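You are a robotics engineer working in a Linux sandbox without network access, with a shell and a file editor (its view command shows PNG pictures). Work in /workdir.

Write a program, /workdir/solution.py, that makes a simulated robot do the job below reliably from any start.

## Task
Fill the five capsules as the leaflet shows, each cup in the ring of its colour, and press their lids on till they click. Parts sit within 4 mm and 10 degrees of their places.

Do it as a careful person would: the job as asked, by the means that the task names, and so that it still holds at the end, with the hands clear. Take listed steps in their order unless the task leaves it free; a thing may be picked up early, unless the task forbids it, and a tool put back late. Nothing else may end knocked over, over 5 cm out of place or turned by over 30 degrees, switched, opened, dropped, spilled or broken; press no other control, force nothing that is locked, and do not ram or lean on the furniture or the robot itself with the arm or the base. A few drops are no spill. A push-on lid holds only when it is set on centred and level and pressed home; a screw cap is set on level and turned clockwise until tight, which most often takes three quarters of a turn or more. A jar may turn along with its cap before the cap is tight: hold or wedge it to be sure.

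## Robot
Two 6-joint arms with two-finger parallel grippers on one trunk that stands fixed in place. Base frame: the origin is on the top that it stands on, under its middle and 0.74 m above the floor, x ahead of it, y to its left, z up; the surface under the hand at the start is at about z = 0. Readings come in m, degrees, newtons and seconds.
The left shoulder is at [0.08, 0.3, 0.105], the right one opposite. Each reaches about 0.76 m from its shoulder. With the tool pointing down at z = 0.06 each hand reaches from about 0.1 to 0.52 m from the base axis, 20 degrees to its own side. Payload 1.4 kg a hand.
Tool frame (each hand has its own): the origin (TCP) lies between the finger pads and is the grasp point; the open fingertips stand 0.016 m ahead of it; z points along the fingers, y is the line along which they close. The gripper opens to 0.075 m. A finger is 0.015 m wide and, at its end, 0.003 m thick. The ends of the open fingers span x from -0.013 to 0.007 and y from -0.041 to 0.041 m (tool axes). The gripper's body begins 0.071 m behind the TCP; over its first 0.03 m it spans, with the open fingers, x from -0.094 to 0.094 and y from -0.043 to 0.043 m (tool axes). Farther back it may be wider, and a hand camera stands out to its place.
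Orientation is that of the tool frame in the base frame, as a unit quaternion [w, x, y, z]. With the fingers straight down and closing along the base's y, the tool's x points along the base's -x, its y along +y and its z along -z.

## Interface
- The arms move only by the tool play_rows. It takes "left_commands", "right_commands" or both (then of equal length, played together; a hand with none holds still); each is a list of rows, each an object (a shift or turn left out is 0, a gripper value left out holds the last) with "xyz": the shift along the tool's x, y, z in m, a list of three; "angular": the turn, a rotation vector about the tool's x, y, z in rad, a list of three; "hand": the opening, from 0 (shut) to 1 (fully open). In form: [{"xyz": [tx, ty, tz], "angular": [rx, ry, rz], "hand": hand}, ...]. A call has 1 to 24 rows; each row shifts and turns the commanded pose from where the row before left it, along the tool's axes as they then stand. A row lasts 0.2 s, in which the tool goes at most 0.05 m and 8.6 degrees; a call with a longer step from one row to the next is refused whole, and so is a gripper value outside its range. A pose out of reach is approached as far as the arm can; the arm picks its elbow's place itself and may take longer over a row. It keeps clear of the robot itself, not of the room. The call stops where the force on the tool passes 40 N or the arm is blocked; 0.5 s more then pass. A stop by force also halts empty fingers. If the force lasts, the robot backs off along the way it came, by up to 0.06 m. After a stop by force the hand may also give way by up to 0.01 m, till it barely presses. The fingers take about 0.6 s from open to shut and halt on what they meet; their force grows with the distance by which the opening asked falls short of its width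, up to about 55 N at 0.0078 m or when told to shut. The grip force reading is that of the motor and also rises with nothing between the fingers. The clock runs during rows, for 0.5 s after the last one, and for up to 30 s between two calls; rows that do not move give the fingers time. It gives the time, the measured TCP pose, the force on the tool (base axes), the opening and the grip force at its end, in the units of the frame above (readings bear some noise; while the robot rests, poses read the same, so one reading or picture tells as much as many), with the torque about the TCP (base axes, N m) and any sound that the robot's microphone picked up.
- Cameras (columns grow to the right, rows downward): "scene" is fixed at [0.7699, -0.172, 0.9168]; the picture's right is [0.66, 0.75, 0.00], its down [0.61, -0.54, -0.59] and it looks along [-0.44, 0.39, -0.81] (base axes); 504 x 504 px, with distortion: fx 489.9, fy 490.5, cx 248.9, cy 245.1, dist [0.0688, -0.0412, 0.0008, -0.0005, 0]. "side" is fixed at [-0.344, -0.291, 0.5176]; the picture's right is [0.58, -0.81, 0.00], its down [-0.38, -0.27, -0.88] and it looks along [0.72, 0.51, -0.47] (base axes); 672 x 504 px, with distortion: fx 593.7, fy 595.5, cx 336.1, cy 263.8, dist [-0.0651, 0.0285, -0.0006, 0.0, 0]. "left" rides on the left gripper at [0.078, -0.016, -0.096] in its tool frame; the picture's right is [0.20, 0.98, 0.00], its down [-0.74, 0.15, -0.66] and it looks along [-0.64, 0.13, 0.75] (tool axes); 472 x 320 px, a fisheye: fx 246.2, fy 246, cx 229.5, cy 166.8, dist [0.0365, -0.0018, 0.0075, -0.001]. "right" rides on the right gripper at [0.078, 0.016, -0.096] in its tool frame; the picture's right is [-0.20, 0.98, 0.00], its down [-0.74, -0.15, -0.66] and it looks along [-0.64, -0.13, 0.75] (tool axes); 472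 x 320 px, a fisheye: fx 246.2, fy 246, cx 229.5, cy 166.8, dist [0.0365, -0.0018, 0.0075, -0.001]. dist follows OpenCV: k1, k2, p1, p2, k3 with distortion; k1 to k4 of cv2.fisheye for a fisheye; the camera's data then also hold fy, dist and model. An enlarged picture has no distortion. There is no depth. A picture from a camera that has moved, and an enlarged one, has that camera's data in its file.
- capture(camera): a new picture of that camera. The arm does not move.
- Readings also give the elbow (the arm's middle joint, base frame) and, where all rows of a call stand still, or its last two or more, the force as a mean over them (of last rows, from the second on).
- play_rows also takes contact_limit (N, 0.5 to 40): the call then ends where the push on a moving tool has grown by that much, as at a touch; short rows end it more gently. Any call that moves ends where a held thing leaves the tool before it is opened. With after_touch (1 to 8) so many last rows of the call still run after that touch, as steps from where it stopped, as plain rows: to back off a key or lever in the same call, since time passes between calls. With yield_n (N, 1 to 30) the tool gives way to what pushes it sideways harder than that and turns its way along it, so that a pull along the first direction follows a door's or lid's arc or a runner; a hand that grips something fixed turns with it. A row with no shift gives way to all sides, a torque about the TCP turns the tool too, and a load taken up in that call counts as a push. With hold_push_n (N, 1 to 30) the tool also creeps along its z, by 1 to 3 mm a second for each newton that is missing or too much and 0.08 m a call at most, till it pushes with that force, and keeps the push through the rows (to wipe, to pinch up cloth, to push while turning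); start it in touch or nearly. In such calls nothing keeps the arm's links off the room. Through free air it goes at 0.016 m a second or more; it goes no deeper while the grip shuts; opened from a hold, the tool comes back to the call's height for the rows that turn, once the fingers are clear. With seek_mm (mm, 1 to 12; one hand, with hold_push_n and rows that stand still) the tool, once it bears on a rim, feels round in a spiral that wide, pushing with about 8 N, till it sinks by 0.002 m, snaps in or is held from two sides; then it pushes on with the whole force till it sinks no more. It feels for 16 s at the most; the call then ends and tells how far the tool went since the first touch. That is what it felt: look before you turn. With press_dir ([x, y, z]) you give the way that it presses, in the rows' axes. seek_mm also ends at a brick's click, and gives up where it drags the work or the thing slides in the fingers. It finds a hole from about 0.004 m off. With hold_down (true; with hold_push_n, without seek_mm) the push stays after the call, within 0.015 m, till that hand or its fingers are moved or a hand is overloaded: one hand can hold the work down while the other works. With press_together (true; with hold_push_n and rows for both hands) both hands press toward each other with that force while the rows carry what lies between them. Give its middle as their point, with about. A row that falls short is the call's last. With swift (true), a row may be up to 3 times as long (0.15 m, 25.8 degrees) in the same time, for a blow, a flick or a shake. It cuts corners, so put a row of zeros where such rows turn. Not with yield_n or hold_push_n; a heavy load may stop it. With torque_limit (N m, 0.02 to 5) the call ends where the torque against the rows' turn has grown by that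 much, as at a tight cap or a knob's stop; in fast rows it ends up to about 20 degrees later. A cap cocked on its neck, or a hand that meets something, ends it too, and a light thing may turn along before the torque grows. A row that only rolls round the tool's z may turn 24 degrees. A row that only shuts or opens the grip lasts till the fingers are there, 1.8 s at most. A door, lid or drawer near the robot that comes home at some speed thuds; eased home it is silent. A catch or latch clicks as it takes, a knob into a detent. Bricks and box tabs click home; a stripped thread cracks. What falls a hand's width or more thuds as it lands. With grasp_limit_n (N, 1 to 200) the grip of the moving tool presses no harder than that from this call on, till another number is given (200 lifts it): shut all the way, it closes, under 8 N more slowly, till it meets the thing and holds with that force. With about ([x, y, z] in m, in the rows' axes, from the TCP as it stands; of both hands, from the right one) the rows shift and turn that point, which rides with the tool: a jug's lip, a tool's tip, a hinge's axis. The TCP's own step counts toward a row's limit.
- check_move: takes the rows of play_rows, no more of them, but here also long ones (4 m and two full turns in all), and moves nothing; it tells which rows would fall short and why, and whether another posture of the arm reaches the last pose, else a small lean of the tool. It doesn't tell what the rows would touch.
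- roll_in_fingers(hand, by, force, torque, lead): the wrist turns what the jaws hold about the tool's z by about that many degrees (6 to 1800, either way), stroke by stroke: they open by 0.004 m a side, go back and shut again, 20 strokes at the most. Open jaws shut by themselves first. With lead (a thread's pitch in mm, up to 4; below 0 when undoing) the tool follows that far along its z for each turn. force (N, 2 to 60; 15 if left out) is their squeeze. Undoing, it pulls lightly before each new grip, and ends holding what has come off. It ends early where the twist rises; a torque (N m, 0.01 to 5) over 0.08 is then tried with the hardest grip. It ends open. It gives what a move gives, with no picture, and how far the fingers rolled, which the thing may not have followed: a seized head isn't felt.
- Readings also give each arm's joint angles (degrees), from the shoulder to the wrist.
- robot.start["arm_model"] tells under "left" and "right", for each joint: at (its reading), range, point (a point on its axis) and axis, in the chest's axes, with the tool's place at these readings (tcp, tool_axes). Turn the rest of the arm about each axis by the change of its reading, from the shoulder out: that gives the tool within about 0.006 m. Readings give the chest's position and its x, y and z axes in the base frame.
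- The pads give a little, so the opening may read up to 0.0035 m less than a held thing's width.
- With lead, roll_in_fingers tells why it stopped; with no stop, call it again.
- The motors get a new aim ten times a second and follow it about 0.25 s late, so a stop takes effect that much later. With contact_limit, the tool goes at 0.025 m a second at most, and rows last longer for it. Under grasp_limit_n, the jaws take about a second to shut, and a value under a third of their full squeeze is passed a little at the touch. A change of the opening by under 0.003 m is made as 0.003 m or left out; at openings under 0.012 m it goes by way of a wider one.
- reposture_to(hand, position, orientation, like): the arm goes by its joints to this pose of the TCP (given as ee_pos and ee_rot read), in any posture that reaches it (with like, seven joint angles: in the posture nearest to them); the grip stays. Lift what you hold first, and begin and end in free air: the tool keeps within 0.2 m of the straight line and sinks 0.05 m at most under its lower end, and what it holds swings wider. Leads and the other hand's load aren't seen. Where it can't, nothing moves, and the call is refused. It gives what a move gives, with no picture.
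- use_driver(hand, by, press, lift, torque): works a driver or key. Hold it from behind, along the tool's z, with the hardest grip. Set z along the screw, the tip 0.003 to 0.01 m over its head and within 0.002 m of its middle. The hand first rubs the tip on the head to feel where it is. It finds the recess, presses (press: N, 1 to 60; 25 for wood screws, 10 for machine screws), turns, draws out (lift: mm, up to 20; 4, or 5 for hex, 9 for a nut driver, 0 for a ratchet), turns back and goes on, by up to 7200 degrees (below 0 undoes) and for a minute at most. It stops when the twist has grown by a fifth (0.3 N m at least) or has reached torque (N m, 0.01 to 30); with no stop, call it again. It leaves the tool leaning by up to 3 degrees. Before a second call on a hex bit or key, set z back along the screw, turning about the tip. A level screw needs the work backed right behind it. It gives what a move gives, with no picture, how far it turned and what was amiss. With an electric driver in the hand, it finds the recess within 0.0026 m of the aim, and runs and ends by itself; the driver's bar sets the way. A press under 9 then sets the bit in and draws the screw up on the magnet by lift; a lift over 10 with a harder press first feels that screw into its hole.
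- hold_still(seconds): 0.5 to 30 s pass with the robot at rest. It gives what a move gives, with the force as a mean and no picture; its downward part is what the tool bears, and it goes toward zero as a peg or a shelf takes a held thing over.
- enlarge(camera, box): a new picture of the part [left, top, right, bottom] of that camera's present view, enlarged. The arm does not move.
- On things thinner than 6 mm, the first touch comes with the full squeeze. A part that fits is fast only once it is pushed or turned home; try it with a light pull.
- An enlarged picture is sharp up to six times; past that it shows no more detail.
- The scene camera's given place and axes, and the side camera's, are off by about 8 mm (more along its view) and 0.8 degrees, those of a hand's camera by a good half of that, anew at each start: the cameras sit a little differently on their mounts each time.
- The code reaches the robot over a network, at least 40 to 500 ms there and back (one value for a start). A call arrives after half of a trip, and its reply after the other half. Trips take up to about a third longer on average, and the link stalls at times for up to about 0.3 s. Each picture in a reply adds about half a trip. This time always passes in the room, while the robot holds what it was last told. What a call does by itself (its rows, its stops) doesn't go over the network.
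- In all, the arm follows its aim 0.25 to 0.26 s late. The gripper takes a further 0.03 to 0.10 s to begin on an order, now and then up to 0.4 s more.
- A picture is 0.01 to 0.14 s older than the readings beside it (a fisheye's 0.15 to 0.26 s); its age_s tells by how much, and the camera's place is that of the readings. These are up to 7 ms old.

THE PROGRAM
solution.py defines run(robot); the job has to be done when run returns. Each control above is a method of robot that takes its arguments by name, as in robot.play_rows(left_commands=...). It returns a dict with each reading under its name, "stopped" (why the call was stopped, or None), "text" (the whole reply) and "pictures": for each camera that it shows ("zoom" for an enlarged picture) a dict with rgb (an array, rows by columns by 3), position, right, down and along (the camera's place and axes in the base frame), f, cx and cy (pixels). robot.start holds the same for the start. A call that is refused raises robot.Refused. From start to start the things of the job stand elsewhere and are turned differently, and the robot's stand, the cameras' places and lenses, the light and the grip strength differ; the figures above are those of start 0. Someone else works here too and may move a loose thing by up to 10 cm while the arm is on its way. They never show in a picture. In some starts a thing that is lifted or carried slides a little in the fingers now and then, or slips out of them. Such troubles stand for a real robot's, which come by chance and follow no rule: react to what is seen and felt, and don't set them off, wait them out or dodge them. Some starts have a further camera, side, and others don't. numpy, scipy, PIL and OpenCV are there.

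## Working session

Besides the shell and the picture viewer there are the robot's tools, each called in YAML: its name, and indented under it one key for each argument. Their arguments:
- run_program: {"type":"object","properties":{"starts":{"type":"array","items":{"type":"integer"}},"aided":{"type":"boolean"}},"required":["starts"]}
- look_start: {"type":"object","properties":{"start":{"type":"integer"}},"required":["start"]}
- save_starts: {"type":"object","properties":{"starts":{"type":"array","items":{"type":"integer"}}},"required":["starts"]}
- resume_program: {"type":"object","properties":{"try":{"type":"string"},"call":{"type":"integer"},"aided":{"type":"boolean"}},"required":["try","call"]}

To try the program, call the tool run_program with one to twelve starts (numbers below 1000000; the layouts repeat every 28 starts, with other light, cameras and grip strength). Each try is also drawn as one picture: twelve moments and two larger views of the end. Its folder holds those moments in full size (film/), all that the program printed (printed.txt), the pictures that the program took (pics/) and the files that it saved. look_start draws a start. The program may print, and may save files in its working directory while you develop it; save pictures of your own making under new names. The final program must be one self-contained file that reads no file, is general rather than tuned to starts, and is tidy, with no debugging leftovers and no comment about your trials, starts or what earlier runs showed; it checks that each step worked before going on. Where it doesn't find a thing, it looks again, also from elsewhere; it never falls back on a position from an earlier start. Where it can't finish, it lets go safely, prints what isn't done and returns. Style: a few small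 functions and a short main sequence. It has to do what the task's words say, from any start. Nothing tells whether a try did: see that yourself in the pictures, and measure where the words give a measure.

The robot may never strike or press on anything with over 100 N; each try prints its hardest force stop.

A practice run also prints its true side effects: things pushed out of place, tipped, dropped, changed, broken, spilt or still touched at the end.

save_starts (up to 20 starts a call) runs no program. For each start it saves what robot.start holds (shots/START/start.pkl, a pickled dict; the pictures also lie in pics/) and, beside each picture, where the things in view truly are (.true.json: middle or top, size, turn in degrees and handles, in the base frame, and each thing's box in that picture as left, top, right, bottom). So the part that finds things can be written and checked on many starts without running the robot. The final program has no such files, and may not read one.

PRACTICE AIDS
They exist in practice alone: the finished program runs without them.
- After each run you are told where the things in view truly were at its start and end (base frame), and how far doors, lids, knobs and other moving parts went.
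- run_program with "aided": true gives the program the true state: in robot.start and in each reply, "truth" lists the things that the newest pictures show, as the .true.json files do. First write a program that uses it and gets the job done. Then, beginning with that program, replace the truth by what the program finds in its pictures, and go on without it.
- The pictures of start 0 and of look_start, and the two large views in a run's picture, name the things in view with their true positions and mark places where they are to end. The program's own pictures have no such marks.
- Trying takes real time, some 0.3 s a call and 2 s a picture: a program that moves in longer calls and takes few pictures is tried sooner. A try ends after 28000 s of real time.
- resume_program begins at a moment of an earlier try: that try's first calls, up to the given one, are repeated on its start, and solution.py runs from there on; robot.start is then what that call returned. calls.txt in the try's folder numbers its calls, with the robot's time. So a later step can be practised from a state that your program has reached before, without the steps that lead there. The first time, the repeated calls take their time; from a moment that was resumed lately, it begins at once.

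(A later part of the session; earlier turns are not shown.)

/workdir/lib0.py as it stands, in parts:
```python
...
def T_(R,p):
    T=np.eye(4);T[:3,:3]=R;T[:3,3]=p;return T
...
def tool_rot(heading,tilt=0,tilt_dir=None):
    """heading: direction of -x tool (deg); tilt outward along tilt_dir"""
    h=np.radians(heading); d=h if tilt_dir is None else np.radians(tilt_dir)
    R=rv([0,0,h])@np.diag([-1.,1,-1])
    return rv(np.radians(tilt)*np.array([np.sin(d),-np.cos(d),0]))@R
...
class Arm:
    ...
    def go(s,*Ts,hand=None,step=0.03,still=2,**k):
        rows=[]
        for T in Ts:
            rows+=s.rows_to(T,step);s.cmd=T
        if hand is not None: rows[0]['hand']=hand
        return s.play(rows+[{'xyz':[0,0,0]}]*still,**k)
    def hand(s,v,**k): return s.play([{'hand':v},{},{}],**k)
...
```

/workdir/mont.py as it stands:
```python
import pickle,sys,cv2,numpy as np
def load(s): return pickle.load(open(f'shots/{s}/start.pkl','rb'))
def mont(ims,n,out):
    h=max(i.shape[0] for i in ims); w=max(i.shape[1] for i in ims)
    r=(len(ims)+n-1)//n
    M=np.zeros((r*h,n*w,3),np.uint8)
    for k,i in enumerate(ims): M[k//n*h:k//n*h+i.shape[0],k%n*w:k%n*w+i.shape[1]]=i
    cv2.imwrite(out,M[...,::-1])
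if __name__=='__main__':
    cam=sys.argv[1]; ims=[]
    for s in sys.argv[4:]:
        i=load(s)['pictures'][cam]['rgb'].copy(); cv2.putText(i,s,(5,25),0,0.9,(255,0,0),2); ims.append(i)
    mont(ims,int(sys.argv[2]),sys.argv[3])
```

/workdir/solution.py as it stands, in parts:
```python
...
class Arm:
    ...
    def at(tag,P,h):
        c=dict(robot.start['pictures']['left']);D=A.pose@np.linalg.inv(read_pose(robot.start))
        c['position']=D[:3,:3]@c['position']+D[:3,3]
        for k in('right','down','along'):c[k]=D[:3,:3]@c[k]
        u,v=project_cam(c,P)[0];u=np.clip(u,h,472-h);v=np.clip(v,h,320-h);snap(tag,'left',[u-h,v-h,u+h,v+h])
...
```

View /workdir/v/d.png

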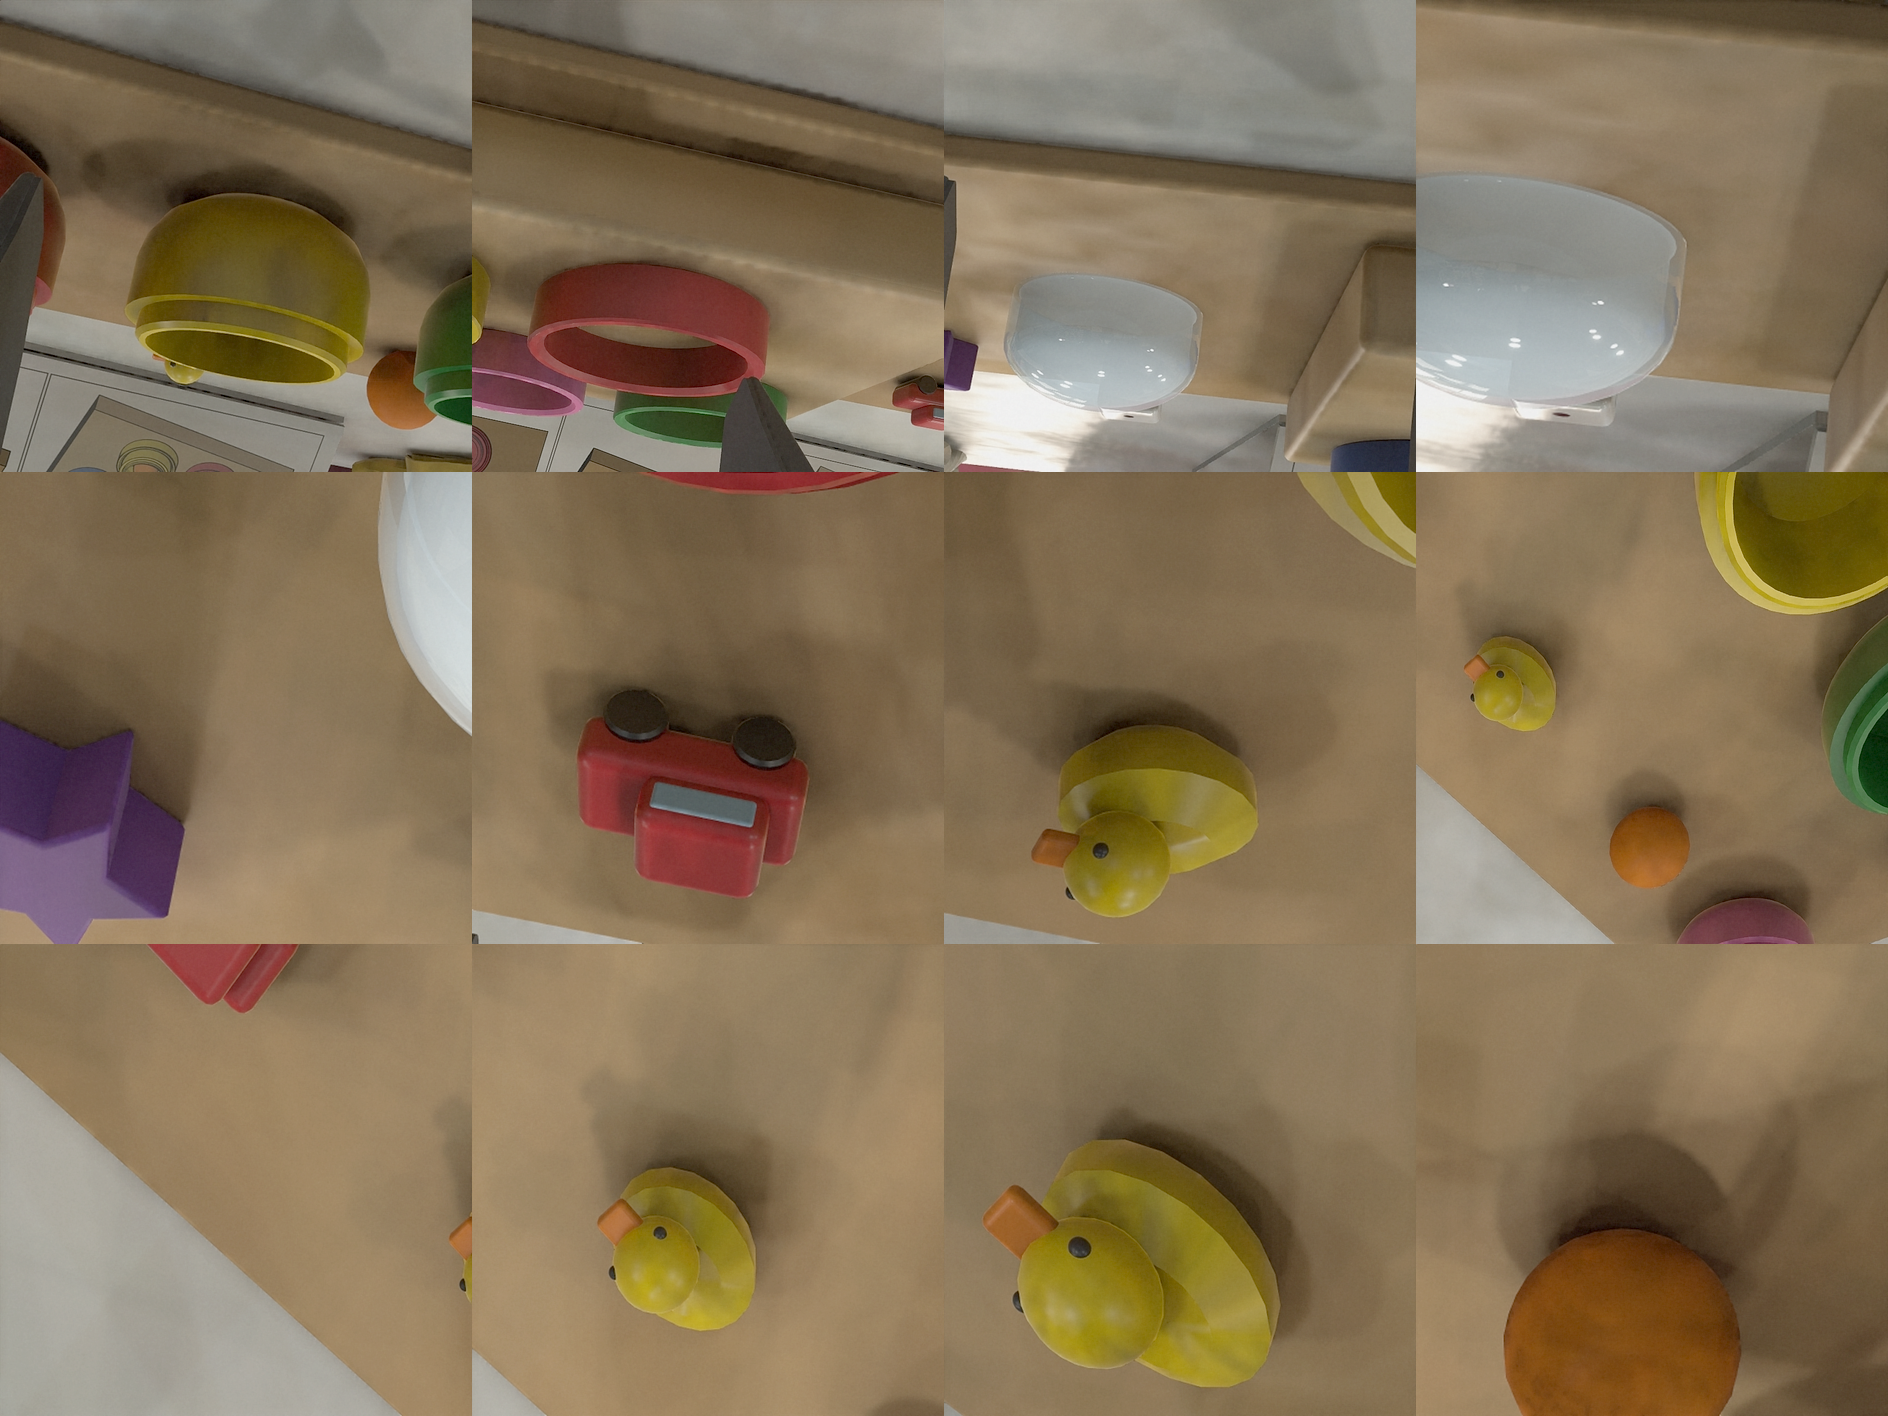

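View /workdir/v/a.png

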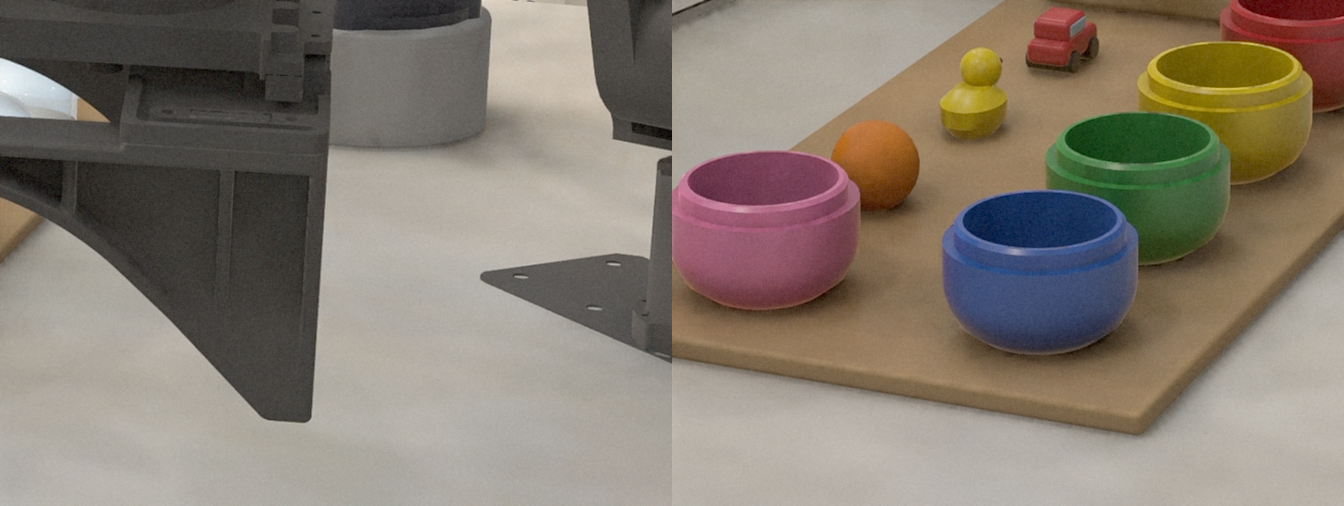

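```bash
cd /workdir; cat > m1.py <<'E'
def run(robot):
    A=Arm(robot);log=[]
    def snap(tag,cam,box):
        r=robot.enlarge(camera=cam,box=[int(round(b)) for b in box]);log.append((tag,r['pictures']['zoom'],{k:v for k,v in A.r.items() if k not in('pictures','text')}))
    def polar(az,r,z,t): return T_(tool_rot(az,t),[.06+r*np.cos(np.radians(az)),.3+r*np.sin(np.radians(az)),z])
    A.go(polar(30,.30,.11,0),still=4)
    snap('f','left',[131,50,331,250]);A.hand(0.4);snap('f','left',[131,50,331,250]);A.hand(1)
    for az in (5,-30,-65):
        A.go(polar(az,.30,.18,0),still=4);snap('s','left',[76,0,396,320])
    for (x,y,z,hd,t) in [(.15,-.05,.10,-60,5),(.26,-.01,.10,-45,15),(.368,.141,.11,-45,10),(.368,.141,.11,-10,0),(.50,.28,.10,-30,15),(.59,.35,.10,0,30)]:
        A.go(T_(tool_rot(hd,t),[x,y,z]),still=4)
        snap('w','left',[106,0,356,250])
    pickle.dump(log,open('log.pkl','wb'))
E
cat lib0.py m1.py > solution.py
```

```text
(no output)
```

run_program:
  starts: [0,1,7,9,13,14,19,22]

```text
start 0: the program ran to its end; ended at 35 s after 23 calls; force stops 0; side effects: none; picture: runs/007_start0/film.png
truly, at the start (base frame, m): capsule holder middle [0.368, 0.142, 0.024], turned -135.0 degrees; green capsule cup middle [0.54, 0.367, 0.021], turned -135.0 degrees; toy duck middle [0.55, 0.27, 0.017], turned -135.0 degrees; pink capsule cup middle [0.638, 0.357, 0.021], turned -135.0 degrees; toy die middle [0.284, 0.004, 0.015], turned -135.0 degrees; blue capsule cup middle [0.584, 0.411, 0.021], turned -135.0 degrees; toy car middle [0.506, 0.226, 0.014], turned -135.0 degrees; red capsule cup middle [0.452, 0.28, 0.021], turned -135.0 degrees; star eraser middle [0.241, -0.041, 0.014], turned -135.0 degrees; yellow capsule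 cup middle [0.496, 0.323, 0.021], turned -135.0 degrees; bouncy ball middle [0.594, 0.313, 0.017], turned -135.0 degrees; clear capsule lid middle [0.152, -0.128, 0.019], turned -135.0 degrees; clear capsule lid middle [0.23, 0.058, 0.019], turned -135.0 degrees; clear capsule lid middle [0.186, 0.014, 0.019], turned -135.0 degrees; clear capsule lid middle [0.142, -0.03, 0.019], turned -135.0 degrees; clear capsule lid middle [0.098, -0.074, 0.019], turned -135.0 degrees
truly, at the end (base frame, m): capsule holder middle [0.368, 0.142, 0.024], turned -135.0 degrees; green capsule cup middle [0.54, 0.367, 0.021], turned -135.0 degrees; toy duck middle [0.55, 0.27, 0.017], turned -135.0 degrees; pink capsule cup middle [0.638, 0.357, 0.021], turned -135.0 degrees; toy die middle [0.284, 0.004, 0.015], turned -135.0 degrees; blue capsule cup middle [0.584, 0.411, 0.021], turned -135.0 degrees; toy car middle [0.506, 0.226, 0.014], turned -135.0 degrees; red capsule cup middle [0.452, 0.28, 0.021], turned -135.0 degrees; star eraser middle [0.241, -0.041, 0.014], turned -135.0 degrees; yellow capsule cup middle [0.496, 0.323, 0.021], turned -135.0 degrees; bouncy ball middle [0.594, 0.313, 0.017], turned -135.0 degrees; clear capsule lid middle [0.152, -0.128, 0.019], turned -135.0 degrees; clear capsule lid middle [0.23, 0.058, 0.019], turned -135.0 degrees; clear capsule lid middle [0.186, 0.014, 0.019], turned -135.0 degrees; clear capsule lid middle [0.142, -0.03, 0.019], turned -135.0 degrees; clear capsule lid middle [0.098, -0.074, 0.019], turned -135.0 degrees

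start 1: the program ran to its end; ended at 32 s after 23 calls; force stops 0; side effects: none; picture: runs/007_start1/film.png
truly, at the start (base frame, m): capsule holder middle [0.368, 0.141, 0.024], turned -135.0 degrees; green capsule cup middle [0.54, 0.367, 0.021], turned -135.0 degrees; toy duck middle [0.549, 0.269, 0.017], turned -135.0 degrees; pink capsule cup middle [0.637, 0.357, 0.021], turned -135.0 degrees; toy die middle [0.284, 0.004, 0.015], turned -135.0 degrees; blue capsule cup middle [0.583, 0.411, 0.021], turned -135.0 degrees; toy car middle [0.506, 0.226, 0.014], turned -135.0 degrees; red capsule cup middle [0.452, 0.279, 0.021], turned -135.0 degrees; star eraser middle [0.241, -0.041, 0.014], turned -135.0 degrees; yellow capsule cup middle [0.496, 0.323, 0.021], turned -135.0 degrees; bouncy ball middle [0.593, 0.313, 0.017], turned -135.0 degrees; clear capsule lid middle [0.152, -0.128, 0.019], turned -135.0 degrees; clear capsule lid middle [0.23, 0.057, 0.019], turned -135.0 degrees; clear capsule lid middle [0.186, 0.013, 0.019], turned -135.0 degrees; clear capsule lid middle [0.142, -0.03, 0.019], turned -135.0 degrees; clear capsule lid middle [0.098, -0.074, 0.019], turned -135.0 degrees
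truly, at the end (base frame, m): capsule holder middle [0.368, 0.141, 0.024], turned -135.0 degrees; green capsule cup middle [0.54, 0.367, 0.021], turned -135.0 degrees; toy duck middle [0.549, 0.269, 0.017], turned -135.0 degrees; pink capsule cup middle [0.637, 0.357, 0.021], turned -135.0 degrees; toy die middle [0.284, 0.004, 0.015], turned -135.0 degrees; blue capsule cup middle [0.583, 0.411, 0.021], turned -135.0 degrees; toy car middle [0.506, 0.226, 0.014], turned -135.0 degrees; red capsule cup middle [0.452, 0.279, 0.021], turned -135.0 degrees; star eraser middle [0.241, -0.041, 0.014], turned -135.0 degrees; yellow capsule cup middle [0.496, 0.323, 0.021], turned -135.0 degrees; bouncy ball middle [0.593, 0.313, 0.017], turned -135.0 degrees; clear capsule lid middle [0.152, -0.128, 0.019], turned -135.0 degrees; clear capsule lid middle [0.23, 0.057, 0.019], turned -135.0 degrees; clear capsule lid middle [0.186, 0.013, 0.019], turned -135.0 degrees; clear capsule lid middle [0.142, -0.03, 0.019], turned -135.0 degrees; clear capsule lid middle [0.098, -0.074, 0.019], turned -135.0 degrees

start 7: the program ran to its end; ended at 30 s after 23 calls; force stops 0; side effects: none; picture: runs/007_start7/film.png
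truly, at the start (base frame, m): capsule holder middle [0.368, 0.141, 0.024], turned -135.0 degrees; green capsule cup middle [0.54, 0.367, 0.021], turned -135.0 degrees; toy duck middle [0.549, 0.269, 0.017], turned -135.0 degrees; pink capsule cup middle [0.637, 0.357, 0.021], turned -135.0 degrees; toy die middle [0.284, 0.004, 0.015], turned -135.0 degrees; blue capsule cup middle [0.583, 0.411, 0.021], turned -135.0 degrees; toy car middle [0.506, 0.226, 0.014], turned -135.0 degrees; red capsule cup middle [0.452, 0.279, 0.021], turned -135.0 degrees; star eraser middle [0.241, -0.041, 0.014], turned -135.0 degrees; yellow capsule cup middle [0.496, 0.323, 0.021], turned -135.0 degrees; bouncy ball middle [0.593, 0.313, 0.017], turned -135.0 degrees; clear capsule lid middle [0.152, -0.128, 0.019], turned -135.0 degrees; clear capsule lid middle [0.23, 0.057, 0.019], turned -135.0 degrees; clear capsule lid middle [0.186, 0.013, 0.019], turned -135.0 degrees; clear capsule lid middle [0.142, -0.03, 0.019], turned -135.0 degrees; clear capsule lid middle [0.098, -0.074, 0.019], turned -135.0 degrees
truly, at the end (base frame, m): capsule holder middle [0.368, 0.141, 0.024], turned -135.0 degrees; green capsule cup middle [0.54, 0.367, 0.021], turned -135.0 degrees; toy duck middle [0.549, 0.269, 0.017], turned -135.0 degrees; pink capsule cup middle [0.637, 0.357, 0.021], turned -135.0 degrees; toy die middle [0.284, 0.004, 0.015], turned -135.0 degrees; blue capsule cup middle [0.583, 0.411, 0.021], turned -135.0 degrees; toy car middle [0.506, 0.226, 0.014], turned -135.0 degrees; red capsule cup middle [0.452, 0.279, 0.021], turned -135.0 degrees; star eraser middle [0.241, -0.041, 0.014], turned -135.0 degrees; yellow capsule cup middle [0.496, 0.323, 0.021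], turned -135.0 degrees; bouncy ball middle [0.593, 0.313, 0.017], turned -135.0 degrees; clear capsule lid middle [0.152, -0.128, 0.019], turned -135.0 degrees; clear capsule lid middle [0.23, 0.057, 0.019], turned -135.0 degrees; clear capsule lid middle [0.186, 0.013, 0.019], turned -135.0 degrees; clear capsule lid middle [0.142, -0.03, 0.019], turned -135.0 degrees; clear capsule lid middle [0.098, -0.074, 0.019], turned -135.0 degrees

start 9: the program ran to its end; ended at 31 s after 23 calls; force stops 0; side effects: none; picture: runs/007_start9/film.png
truly, at the start (base frame, m): capsule holder middle [0.368, 0.141, 0.024], turned -135.0 degrees; green capsule cup middle [0.54, 0.367, 0.021], turned -135.0 degrees; toy duck middle [0.549, 0.269, 0.017], turned -135.0 degrees; pink capsule cup middle [0.637, 0.357, 0.021], turned -135.0 degrees; toy die middle [0.284, 0.004, 0.015], turned -135.0 degrees; blue capsule cup middle [0.583, 0.411, 0.021], turned -135.0 degrees; toy car middle [0.506, 0.226, 0.014], turned -135.0 degrees; red capsule cup middle [0.452, 0.279, 0.021], turned -135.0 degrees; star eraser middle [0.241, -0.041, 0.014], turned -135.0 degrees; yellow capsule cup middle [0.496, 0.323, 0.021], turned -135.0 degrees; bouncy ball middle [0.593, 0.313, 0.017], turned -135.0 degrees; clear capsule lid middle [0.152, -0.128, 0.019], turned -135.0 degrees; clear capsule lid middle [0.23, 0.057, 0.019], turned -135.0 degrees; clear capsule lid middle [0.186, 0.013, 0.019], turned -135.0 degrees; clear capsule lid middle [0.142, -0.03, 0.019], turned -135.0 degrees; clear capsule lid middle [0.098, -0.074, 0.019], turned -135.0 degrees
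truly, at the end (base frame, m): capsule holder middle [0.368, 0.141, 0.024], turned -135.0 degrees; green capsule cup middle [0.54, 0.367, 0.021], turned -135.0 degrees; toy duck middle [0.549, 0.269, 0.017], turned -135.0 degrees; pink capsule cup middle [0.637, 0.357, 0.021], turned -135.0 degrees; toy die middle [0.284, 0.004, 0.015], turned -135.0 degrees; blue capsule cup middle [0.583, 0.411, 0.021], turned -135.0 degrees; toy car middle [0.506, 0.226, 0.014], turned -135.0 degrees; red capsule cup middle [0.452, 0.279, 0.021], turned -135.0 degrees; star eraser middle [0.241, -0.041, 0.014], turned -135.0 degrees; yellow capsule cup middle [0.496, 0.323, 0.021], turned -135.0 degrees; bouncy ball middle [0.593, 0.313, 0.017], turned -135.0 degrees; clear capsule lid middle [0.152, -0.128, 0.019], turned -135.0 degrees; clear capsule lid middle [0.23, 0.057, 0.019], turned -135.0 degrees; clear capsule lid middle [0.186, 0.013, 0.019], turned -135.0 degrees; clear capsule lid middle [0.142, -0.03, 0.019], turned -135.0 degrees; clear capsule lid middle [0.098, -0.074, 0.019], turned -135.0 degrees

start 13: the program ran to its end; ended at 38 s after 23 calls; force stops 0; side effects: none; picture: runs/007_start13/film.png
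truly, at the start (base frame, m): capsule holder middle [0.368, 0.141, 0.024], turned -135.0 degrees; green capsule cup middle [0.54, 0.367, 0.021], turned -135.0 degrees; toy duck middle [0.549, 0.269, 0.017], turned -135.0 degrees; pink capsule cup middle [0.637, 0.357, 0.021], turned -135.0 degrees; toy die middle [0.284, 0.004, 0.015], turned -135.0 degrees; blue capsule cup middle [0.583, 0.411, 0.021], turned -135.0 degrees; toy car middle [0.506, 0.226, 0.014], turned -135.0 degrees; red capsule cup middle [0.452, 0.279, 0.021], turned -135.0 degrees; star eraser middle [0.241, -0.041, 0.014], turned -135.0 degrees; yellow capsule cup middle [0.496, 0.323, 0.021], turned -135.0 degrees; bouncy ball middle [0.593, 0.313, 0.017], turned -135.0 degrees; clear capsule lid middle [0.152, -0.128, 0.019], turned -135.0 degrees; clear capsule lid middle [0.23, 0.057, 0.019], turned -135.0 degrees; clear capsule lid middle [0.186, 0.013, 0.019], turned -135.0 degrees; clear capsule lid middle [0.142, -0.03, 0.019], turned -135.0 degrees; clear capsule lid middle [0.098, -0.074, 0.019], turned -135.0 degrees
truly, at the end (base frame, m): capsule holder middle [0.368, 0.141, 0.024], turned -135.0 degrees; green capsule cup middle [0.54, 0.367, 0.021], turned -135.0 degrees; toy duck middle [0.549, 0.269, 0.017], turned -135.0 degrees; pink capsule cup middle [0.637, 0.357, 0.021], turned -135.0 degrees; toy die middle [0.284, 0.004, 0.015], turned -135.0 degrees; blue capsule cup middle [0.583, 0.411, 0.021], turned -135.0 degrees; toy car middle [0.506, 0.226, 0.014], turned -135.0 degrees; red capsule cup middle [0.452, 0.279, 0.021], turned -135.0 degrees; star eraser middle [0.241, -0.041, 0.014], turned -135.0 degrees; yellow capsule cup middle [0.496, 0.323, 0.021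], turned -135.0 degrees; bouncy ball middle [0.593, 0.313, 0.017], turned -135.0 degrees; clear capsule lid middle [0.152, -0.128, 0.019], turned -135.0 degrees; clear capsule lid middle [0.23, 0.057, 0.019], turned -135.0 degrees; clear capsule lid middle [0.186, 0.013, 0.019], turned -135.0 degrees; clear capsule lid middle [0.142, -0.03, 0.019], turned -135.0 degrees; clear capsule lid middle [0.098, -0.074, 0.019], turned -135.0 degrees

start 14: the program ran to its end; ended at 34 s after 23 calls; force stops 0; side effects: none; picture: runs/007_start14/film.png
truly, at the start (base frame, m): capsule holder middle [0.368, 0.141, 0.024], turned -135.0 degrees; green capsule cup middle [0.54, 0.367, 0.021], turned -135.0 degrees; toy duck middle [0.549, 0.269, 0.017], turned -135.0 degrees; pink capsule cup middle [0.637, 0.357, 0.021], turned -135.0 degrees; toy die middle [0.284, 0.004, 0.015], turned -135.0 degrees; blue capsule cup middle [0.583, 0.411, 0.021], turned -135.0 degrees; toy car middle [0.506, 0.226, 0.014], turned -135.0 degrees; red capsule cup middle [0.452, 0.279, 0.021], turned -135.0 degrees; star eraser middle [0.241, -0.041, 0.014], turned -135.0 degrees; yellow capsule cup middle [0.496, 0.323, 0.021], turned -135.0 degrees; bouncy ball middle [0.593, 0.313, 0.017], turned -135.0 degrees; clear capsule lid middle [0.152, -0.128, 0.019], turned -135.0 degrees; clear capsule lid middle [0.23, 0.057, 0.019], turned -135.0 degrees; clear capsule lid middle [0.186, 0.013, 0.019], turned -135.0 degrees; clear capsule lid middle [0.142, -0.03, 0.019], turned -135.0 degrees; clear capsule lid middle [0.098, -0.074, 0.019], turned -135.0 degrees
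truly, at the end (base frame, m): capsule holder middle [0.368, 0.141, 0.024], turned -135.0 degrees; green capsule cup middle [0.54, 0.367, 0.021], turned -135.0 degrees; toy duck middle [0.549, 0.269, 0.017], turned -135.0 degrees; pink capsule cup middle [0.637, 0.357, 0.021], turned -135.0 degrees; toy die middle [0.284, 0.004, 0.015], turned -135.0 degrees; blue capsule cup middle [0.583, 0.411, 0.021], turned -135.0 degrees; toy car middle [0.506, 0.226, 0.014], turned -135.0 degrees; red capsule cup middle [0.452, 0.279, 0.021], turned -135.0 degrees; star eraser middle [0.241, -0.041, 0.014], turned -135.0 degrees; yellow capsule cup middle [0.496, 0.323, 0.021], turned -135.0 degrees; bouncy ball middle [0.593, 0.313, 0.017], turned -135.0 degrees; clear capsule lid middle [0.152, -0.128, 0.019], turned -135.0 degrees; clear capsule lid middle [0.23, 0.057, 0.019], turned -135.0 degrees; clear capsule lid middle [0.186, 0.013, 0.019], turned -135.0 degrees; clear capsule lid middle [0.142, -0.03, 0.019], turned -135.0 degrees; clear capsule lid middle [0.098, -0.074, 0.019], turned -135.0 degrees

start 19: the program ran to its end; ended at 30 s after 23 calls; force stops 0; side effects: none; picture: runs/007_start19/film.png
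truly, at the start (base frame, m): capsule holder middle [0.368, 0.141, 0.024], turned -135.0 degrees; green capsule cup middle [0.54, 0.367, 0.021], turned -135.0 degrees; toy duck middle [0.549, 0.269, 0.017], turned -135.0 degrees; pink capsule cup middle [0.637, 0.357, 0.021], turned -135.0 degrees; toy die middle [0.284, 0.004, 0.015], turned -135.0 degrees; blue capsule cup middle [0.583, 0.411, 0.021], turned -135.0 degrees; toy car middle [0.506, 0.226, 0.014], turned -135.0 degrees; red capsule cup middle [0.452, 0.279, 0.021], turned -135.0 degrees; star eraser middle [0.241, -0.041, 0.014], turned -135.0 degrees; yellow capsule cup middle [0.496, 0.323, 0.021], turned -135.0 degrees; bouncy ball middle [0.593, 0.313, 0.017], turned -135.0 degrees; clear capsule lid middle [0.152, -0.128, 0.019], turned -135.0 degrees; clear capsule lid middle [0.23, 0.057, 0.019], turned -135.0 degrees; clear capsule lid middle [0.186, 0.013, 0.019], turned -135.0 degrees; clear capsule lid middle [0.142, -0.03, 0.019], turned -135.0 degrees; clear capsule lid middle [0.098, -0.074, 0.019], turned -135.0 degrees
truly, at the end (base frame, m): capsule holder middle [0.368, 0.141, 0.024], turned -135.0 degrees; green capsule cup middle [0.54, 0.367, 0.021], turned -135.0 degrees; toy duck middle [0.549, 0.269, 0.017], turned -135.0 degrees; pink capsule cup middle [0.637, 0.357, 0.021], turned -135.0 degrees; toy die middle [0.284, 0.004, 0.015], turned -135.0 degrees; blue capsule cup middle [0.583, 0.411, 0.021], turned -135.0 degrees; toy car middle [0.506, 0.226, 0.014], turned -135.0 degrees; red capsule cup middle [0.452, 0.279, 0.021], turned -135.0 degrees; star eraser middle [0.241, -0.041, 0.014], turned -135.0 degrees; yellow capsule cup middle [0.496, 0.323, 0.021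], turned -135.0 degrees; bouncy ball middle [0.593, 0.313, 0.017], turned -135.0 degrees; clear capsule lid middle [0.152, -0.128, 0.019], turned -135.0 degrees; clear capsule lid middle [0.23, 0.057, 0.019], turned -135.0 degrees; clear capsule lid middle [0.186, 0.013, 0.019], turned -135.0 degrees; clear capsule lid middle [0.142, -0.03, 0.019], turned -135.0 degrees; clear capsule lid middle [0.098, -0.074, 0.019], turned -135.0 degrees

start 22: the program ran to its end; ended at 29 s after 23 calls; force stops 0; side effects: none; picture: runs/007_start22/film.png
truly, at the start (base frame, m): capsule holder middle [0.368, 0.141, 0.024], turned -135.0 degrees; green capsule cup middle [0.54, 0.367, 0.021], turned -135.0 degrees; toy duck middle [0.549, 0.269, 0.017], turned -135.0 degrees; pink capsule cup middle [0.637, 0.357, 0.021], turned -135.0 degrees; toy die middle [0.284, 0.004, 0.015], turned -135.0 degrees; blue capsule cup middle [0.583, 0.411, 0.021], turned -135.0 degrees; toy car middle [0.506, 0.226, 0.014], turned -135.0 degrees; red capsule cup middle [0.452, 0.279, 0.021], turned -135.0 degrees; star eraser middle [0.241, -0.041, 0.014], turned -135.0 degrees; yellow capsule cup middle [0.496, 0.323, 0.021], turned -135.0 degrees; bouncy ball middle [0.593, 0.313, 0.017], turned -135.0 degrees; clear capsule lid middle [0.152, -0.128, 0.019], turned -135.0 degrees; clear capsule lid middle [0.23, 0.057, 0.019], turned -135.0 degrees; clear capsule lid middle [0.186, 0.013, 0.019], turned -135.0 degrees; clear capsule lid middle [0.142, -0.03, 0.019], turned -135.0 degrees; clear capsule lid middle [0.098, -0.074, 0.019], turned -135.0 degrees
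truly, at the end (base frame, m): capsule holder middle [0.368, 0.141, 0.024], turned -135.0 degrees; green capsule cup middle [0.54, 0.367, 0.021], turned -135.0 degrees; toy duck middle [0.549, 0.269, 0.017], turned -135.0 degrees; pink capsule cup middle [0.637, 0.357, 0.021], turned -135.0 degrees; toy die middle [0.284, 0.004, 0.015], turned -135.0 degrees; blue capsule cup middle [0.583, 0.411, 0.021], turned -135.0 degrees; toy car middle [0.506, 0.226, 0.014], turned -135.0 degrees; red capsule cup middle [0.452, 0.279, 0.021], turned -135.0 degrees; star eraser middle [0.241, -0.041, 0.014], turned -135.0 degrees; yellow capsule cup middle [0.496, 0.323, 0.021], turned -135.0 degrees; bouncy ball middle [0.593, 0.313, 0.017], turned -135.0 degrees; clear capsule lid middle [0.152, -0.128, 0.019], turned -135.0 degrees; clear capsule lid middle [0.23, 0.057, 0.019], turned -135.0 degrees; clear capsule lid middle [0.186, 0.013, 0.019], turned -135.0 degrees; clear capsule lid middle [0.142, -0.03, 0.019], turned -135.0 degrees; clear capsule lid middle [0.098, -0.074, 0.019], turned -135.0 degrees
```

```bash
cd /workdir; ls runs
```

```text
003_start4
004_start4
005_start21
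006_start21
007_start0
007_start1
007_start13
007_start14
007_start19
007_start22
007_start7
007_start9
```

```bash
cd /workdir; python3 - <<'E'
import cv2,glob,pickle,numpy as np
from mont import mont
ims=[]
for s in (0,1,9,13,14,19):
    L=pickle.load(open(f'runs/007_start{s}/log.pkl','rb'))
    ims+=[cv2.resize(L[i][1]['rgb'],(280,280),interpolation=cv2.INTER_AREA) for i in (0,2,3,4,5,7,10)]
mont(ims,7,'v/a.png')
E
```

```text
(no output)
```

View /workdir/v/a.png

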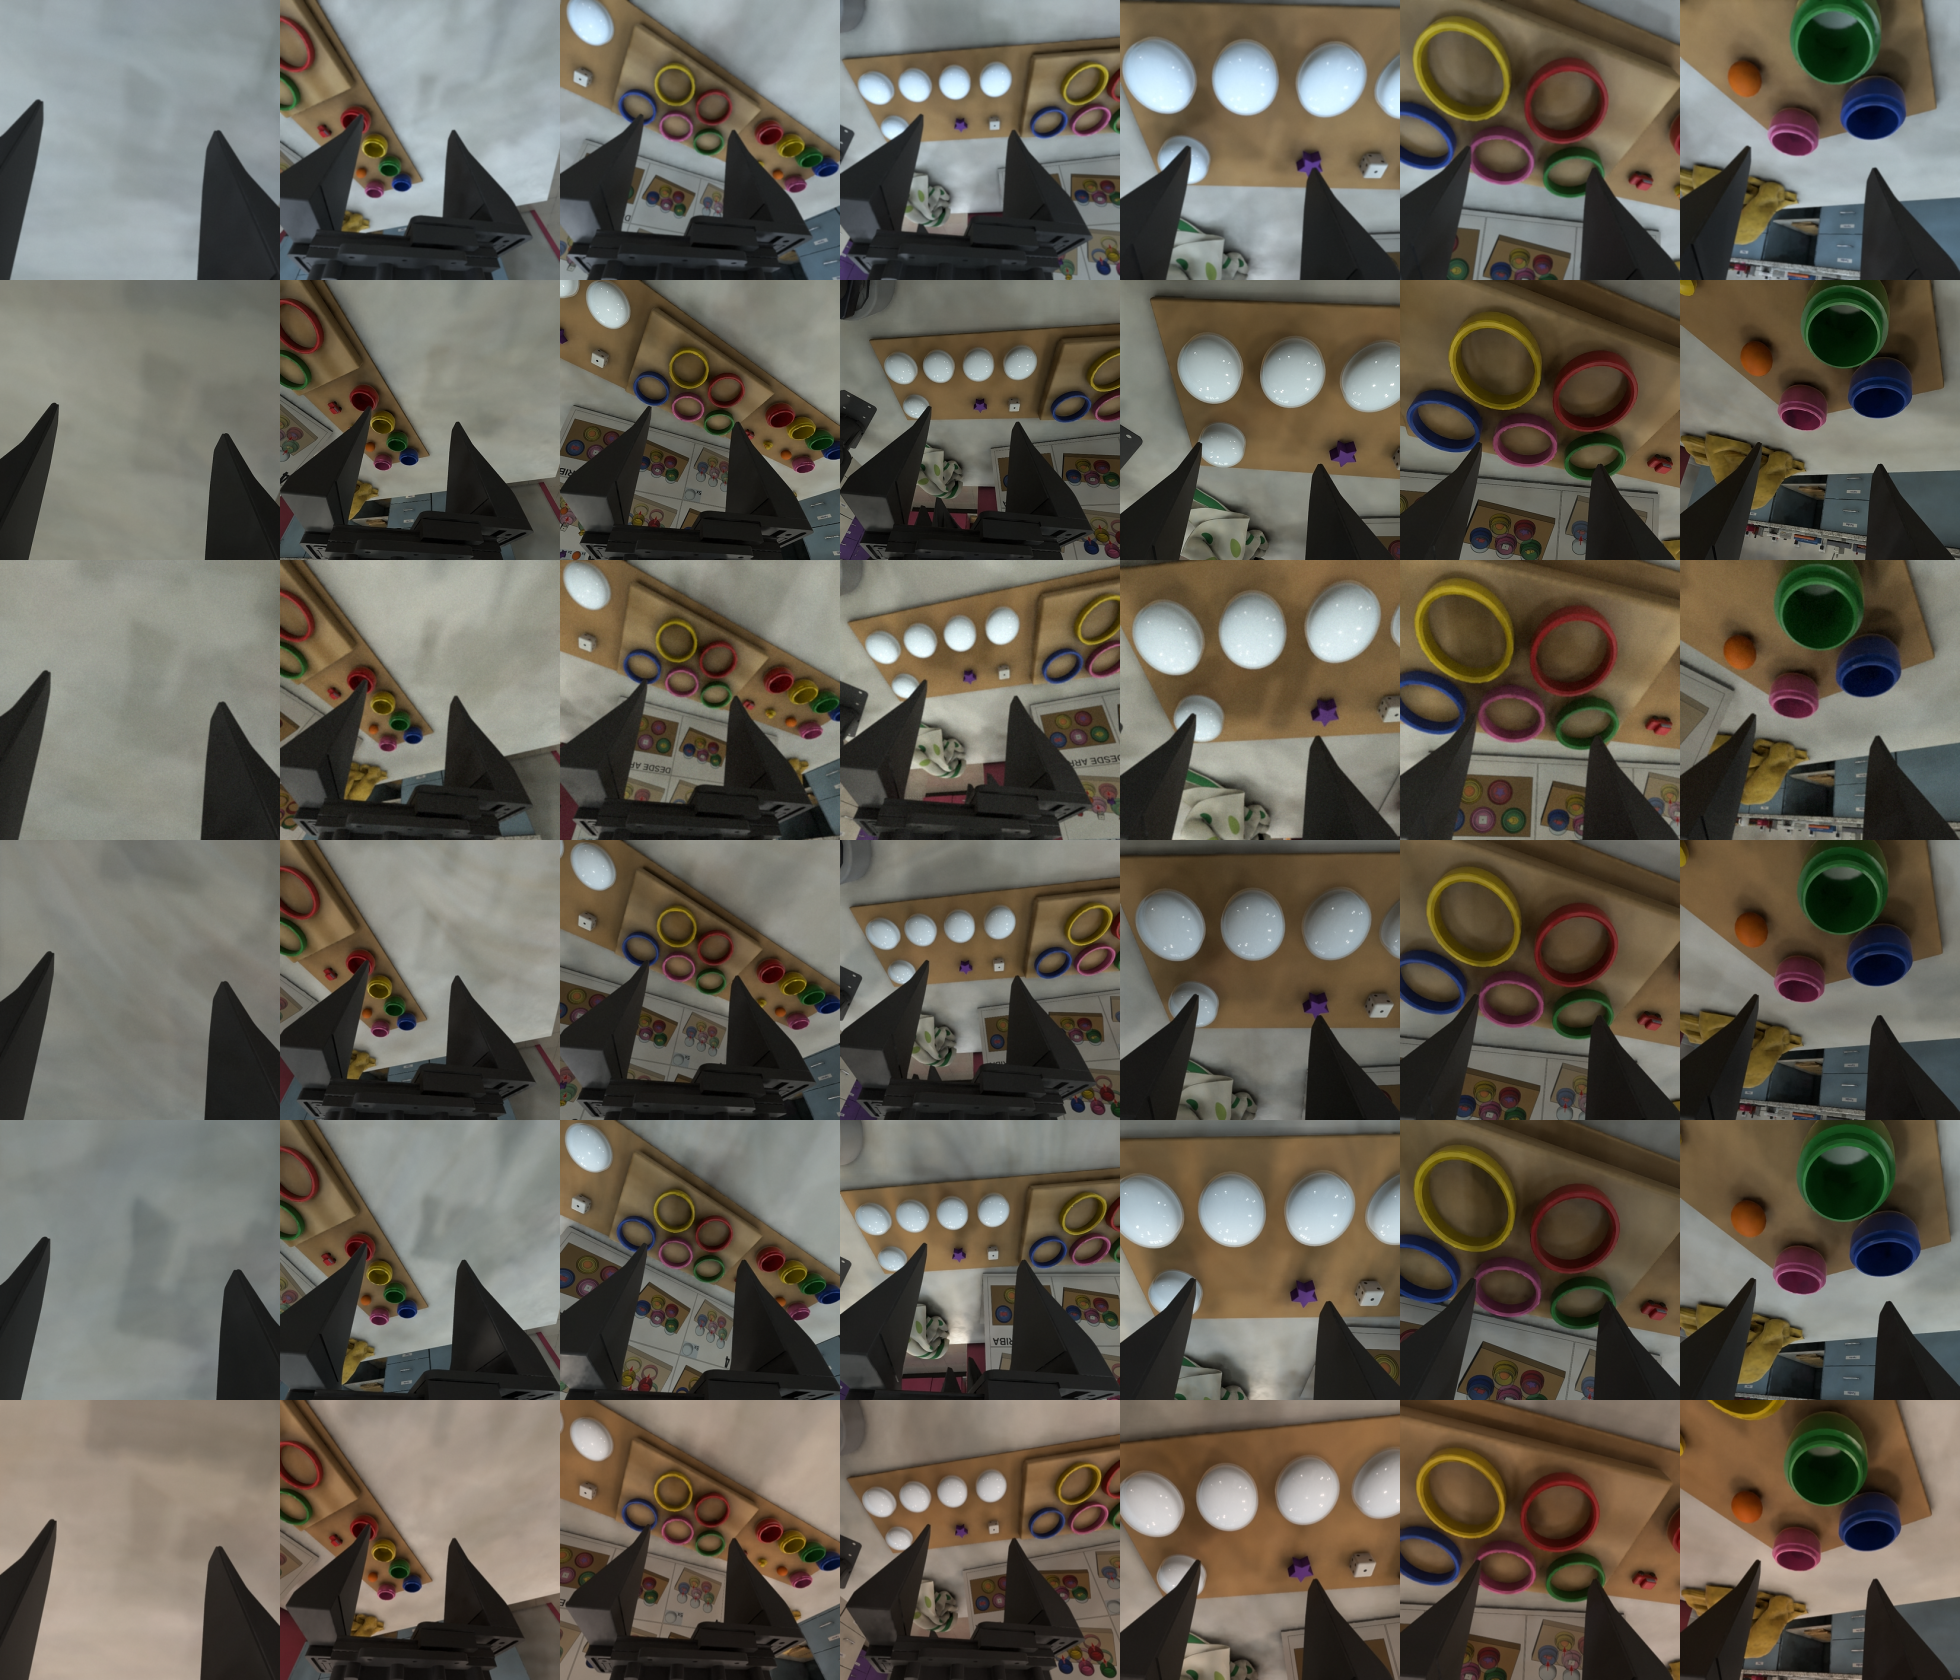

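```bash
cd /workdir; cat > col.py <<'E'
import cv2,numpy as np
NAMES=['other','red','orange','wood','yellow','green','blue','purple','pink','white','dark']
def classify(rgb,white):
    img=cv2.GaussianBlur(rgb.astype(np.float32),(0,0),0.8)/white
    h,s,v=cv2.split(cv2.cvtColor(img/255,cv2.COLOR_RGB2HSV))
    L=np.zeros(h.shape,np.uint8)
    h=(h+15)%360-15
    for n,h0,h1,s0 in [('wood',16,41,.25),('red',-15,11,.45),('orange',11,31,.76),('yellow',41,70,.55),('green',85,170,.3),('blue',200,245,.35),('purple',255,300,.35),('pink',305,345,.28)]:
        L[(h>=h0)&(h<h1)&(s>s0)&(v>0.04)]=NAMES.index(n)
    L[(L==0)&(s<.25)&(v>.3)]=9
    L[(L==0)&(v<.22)]=10
    return L,h,s,v
PAL=np.array([[0,255,255],[255,0,0],[255,128,0],[120,90,60],[255,255,0],[0,200,0],[0,0,255],[128,0,200],[255,120,200],[230,230,230],[20,20,20]],np.uint8)
E
python3 - <<'E'
import cv2,glob,pickle,numpy as np
from mont import mont
from col import *
ims=[];H=np.zeros((101,360))
for s in (0,1,9,13,14,19,7,22):
    L=pickle.load(open(f'runs/007_start{s}/log.pkl','rb'))
    w=np.median(L[0][1]['rgb'][:150].reshape(-1,3),0);w=(w/w.mean()).astype(np.float32);print(s,w)
    for i in range(2,11):
        l,h,sa,v=classify(L[i][1]['rgb'],w)
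        m=v>0.12;m[300:]=0
        np.add.at(H,((sa[m]*100).astype(int),((h[m]+60)%360).astype(int)),1)
        if s in(0,1,13,19) and i in (3,6,7,9,10): ims.append(cv2.resize(PAL[l],(360,360),interpolation=cv2.INTER_AREA))
mont(ims,5,'v/a.png')
I=cv2.applyColorMap((np.log1p(H)/np.log1p(H.max())*255).astype(np.uint8),cv2.COLORMAP_TURBO);I=cv2.resize(I,None,fx=4,fy=4,interpolation=0)
for x in range(0,360,15): cv2.putText(I,str(x-60),(x*4,12),0,0.35,(255,255,255));cv2.line(I,(x*4,0),(x*4,404),(90,90,90))
cv2.imwrite('v/b.png',I)
E
```

```text
0 [0.94468087 1.0148937  1.0404255 ]
1 [1.0243902 1.0325203 0.9430894]
9 [1.0158013 1.0293454 0.9548533]
13 [1.0209424  1.0209424  0.95811516]
14 [0.9715026 1.0259067 1.0025907]
19 [1.1096939 1.0025511 0.8877551]
7 [1.0434783  1.0260869  0.93043476]
22 [1.0236967  1.0165877  0.95971566]
```

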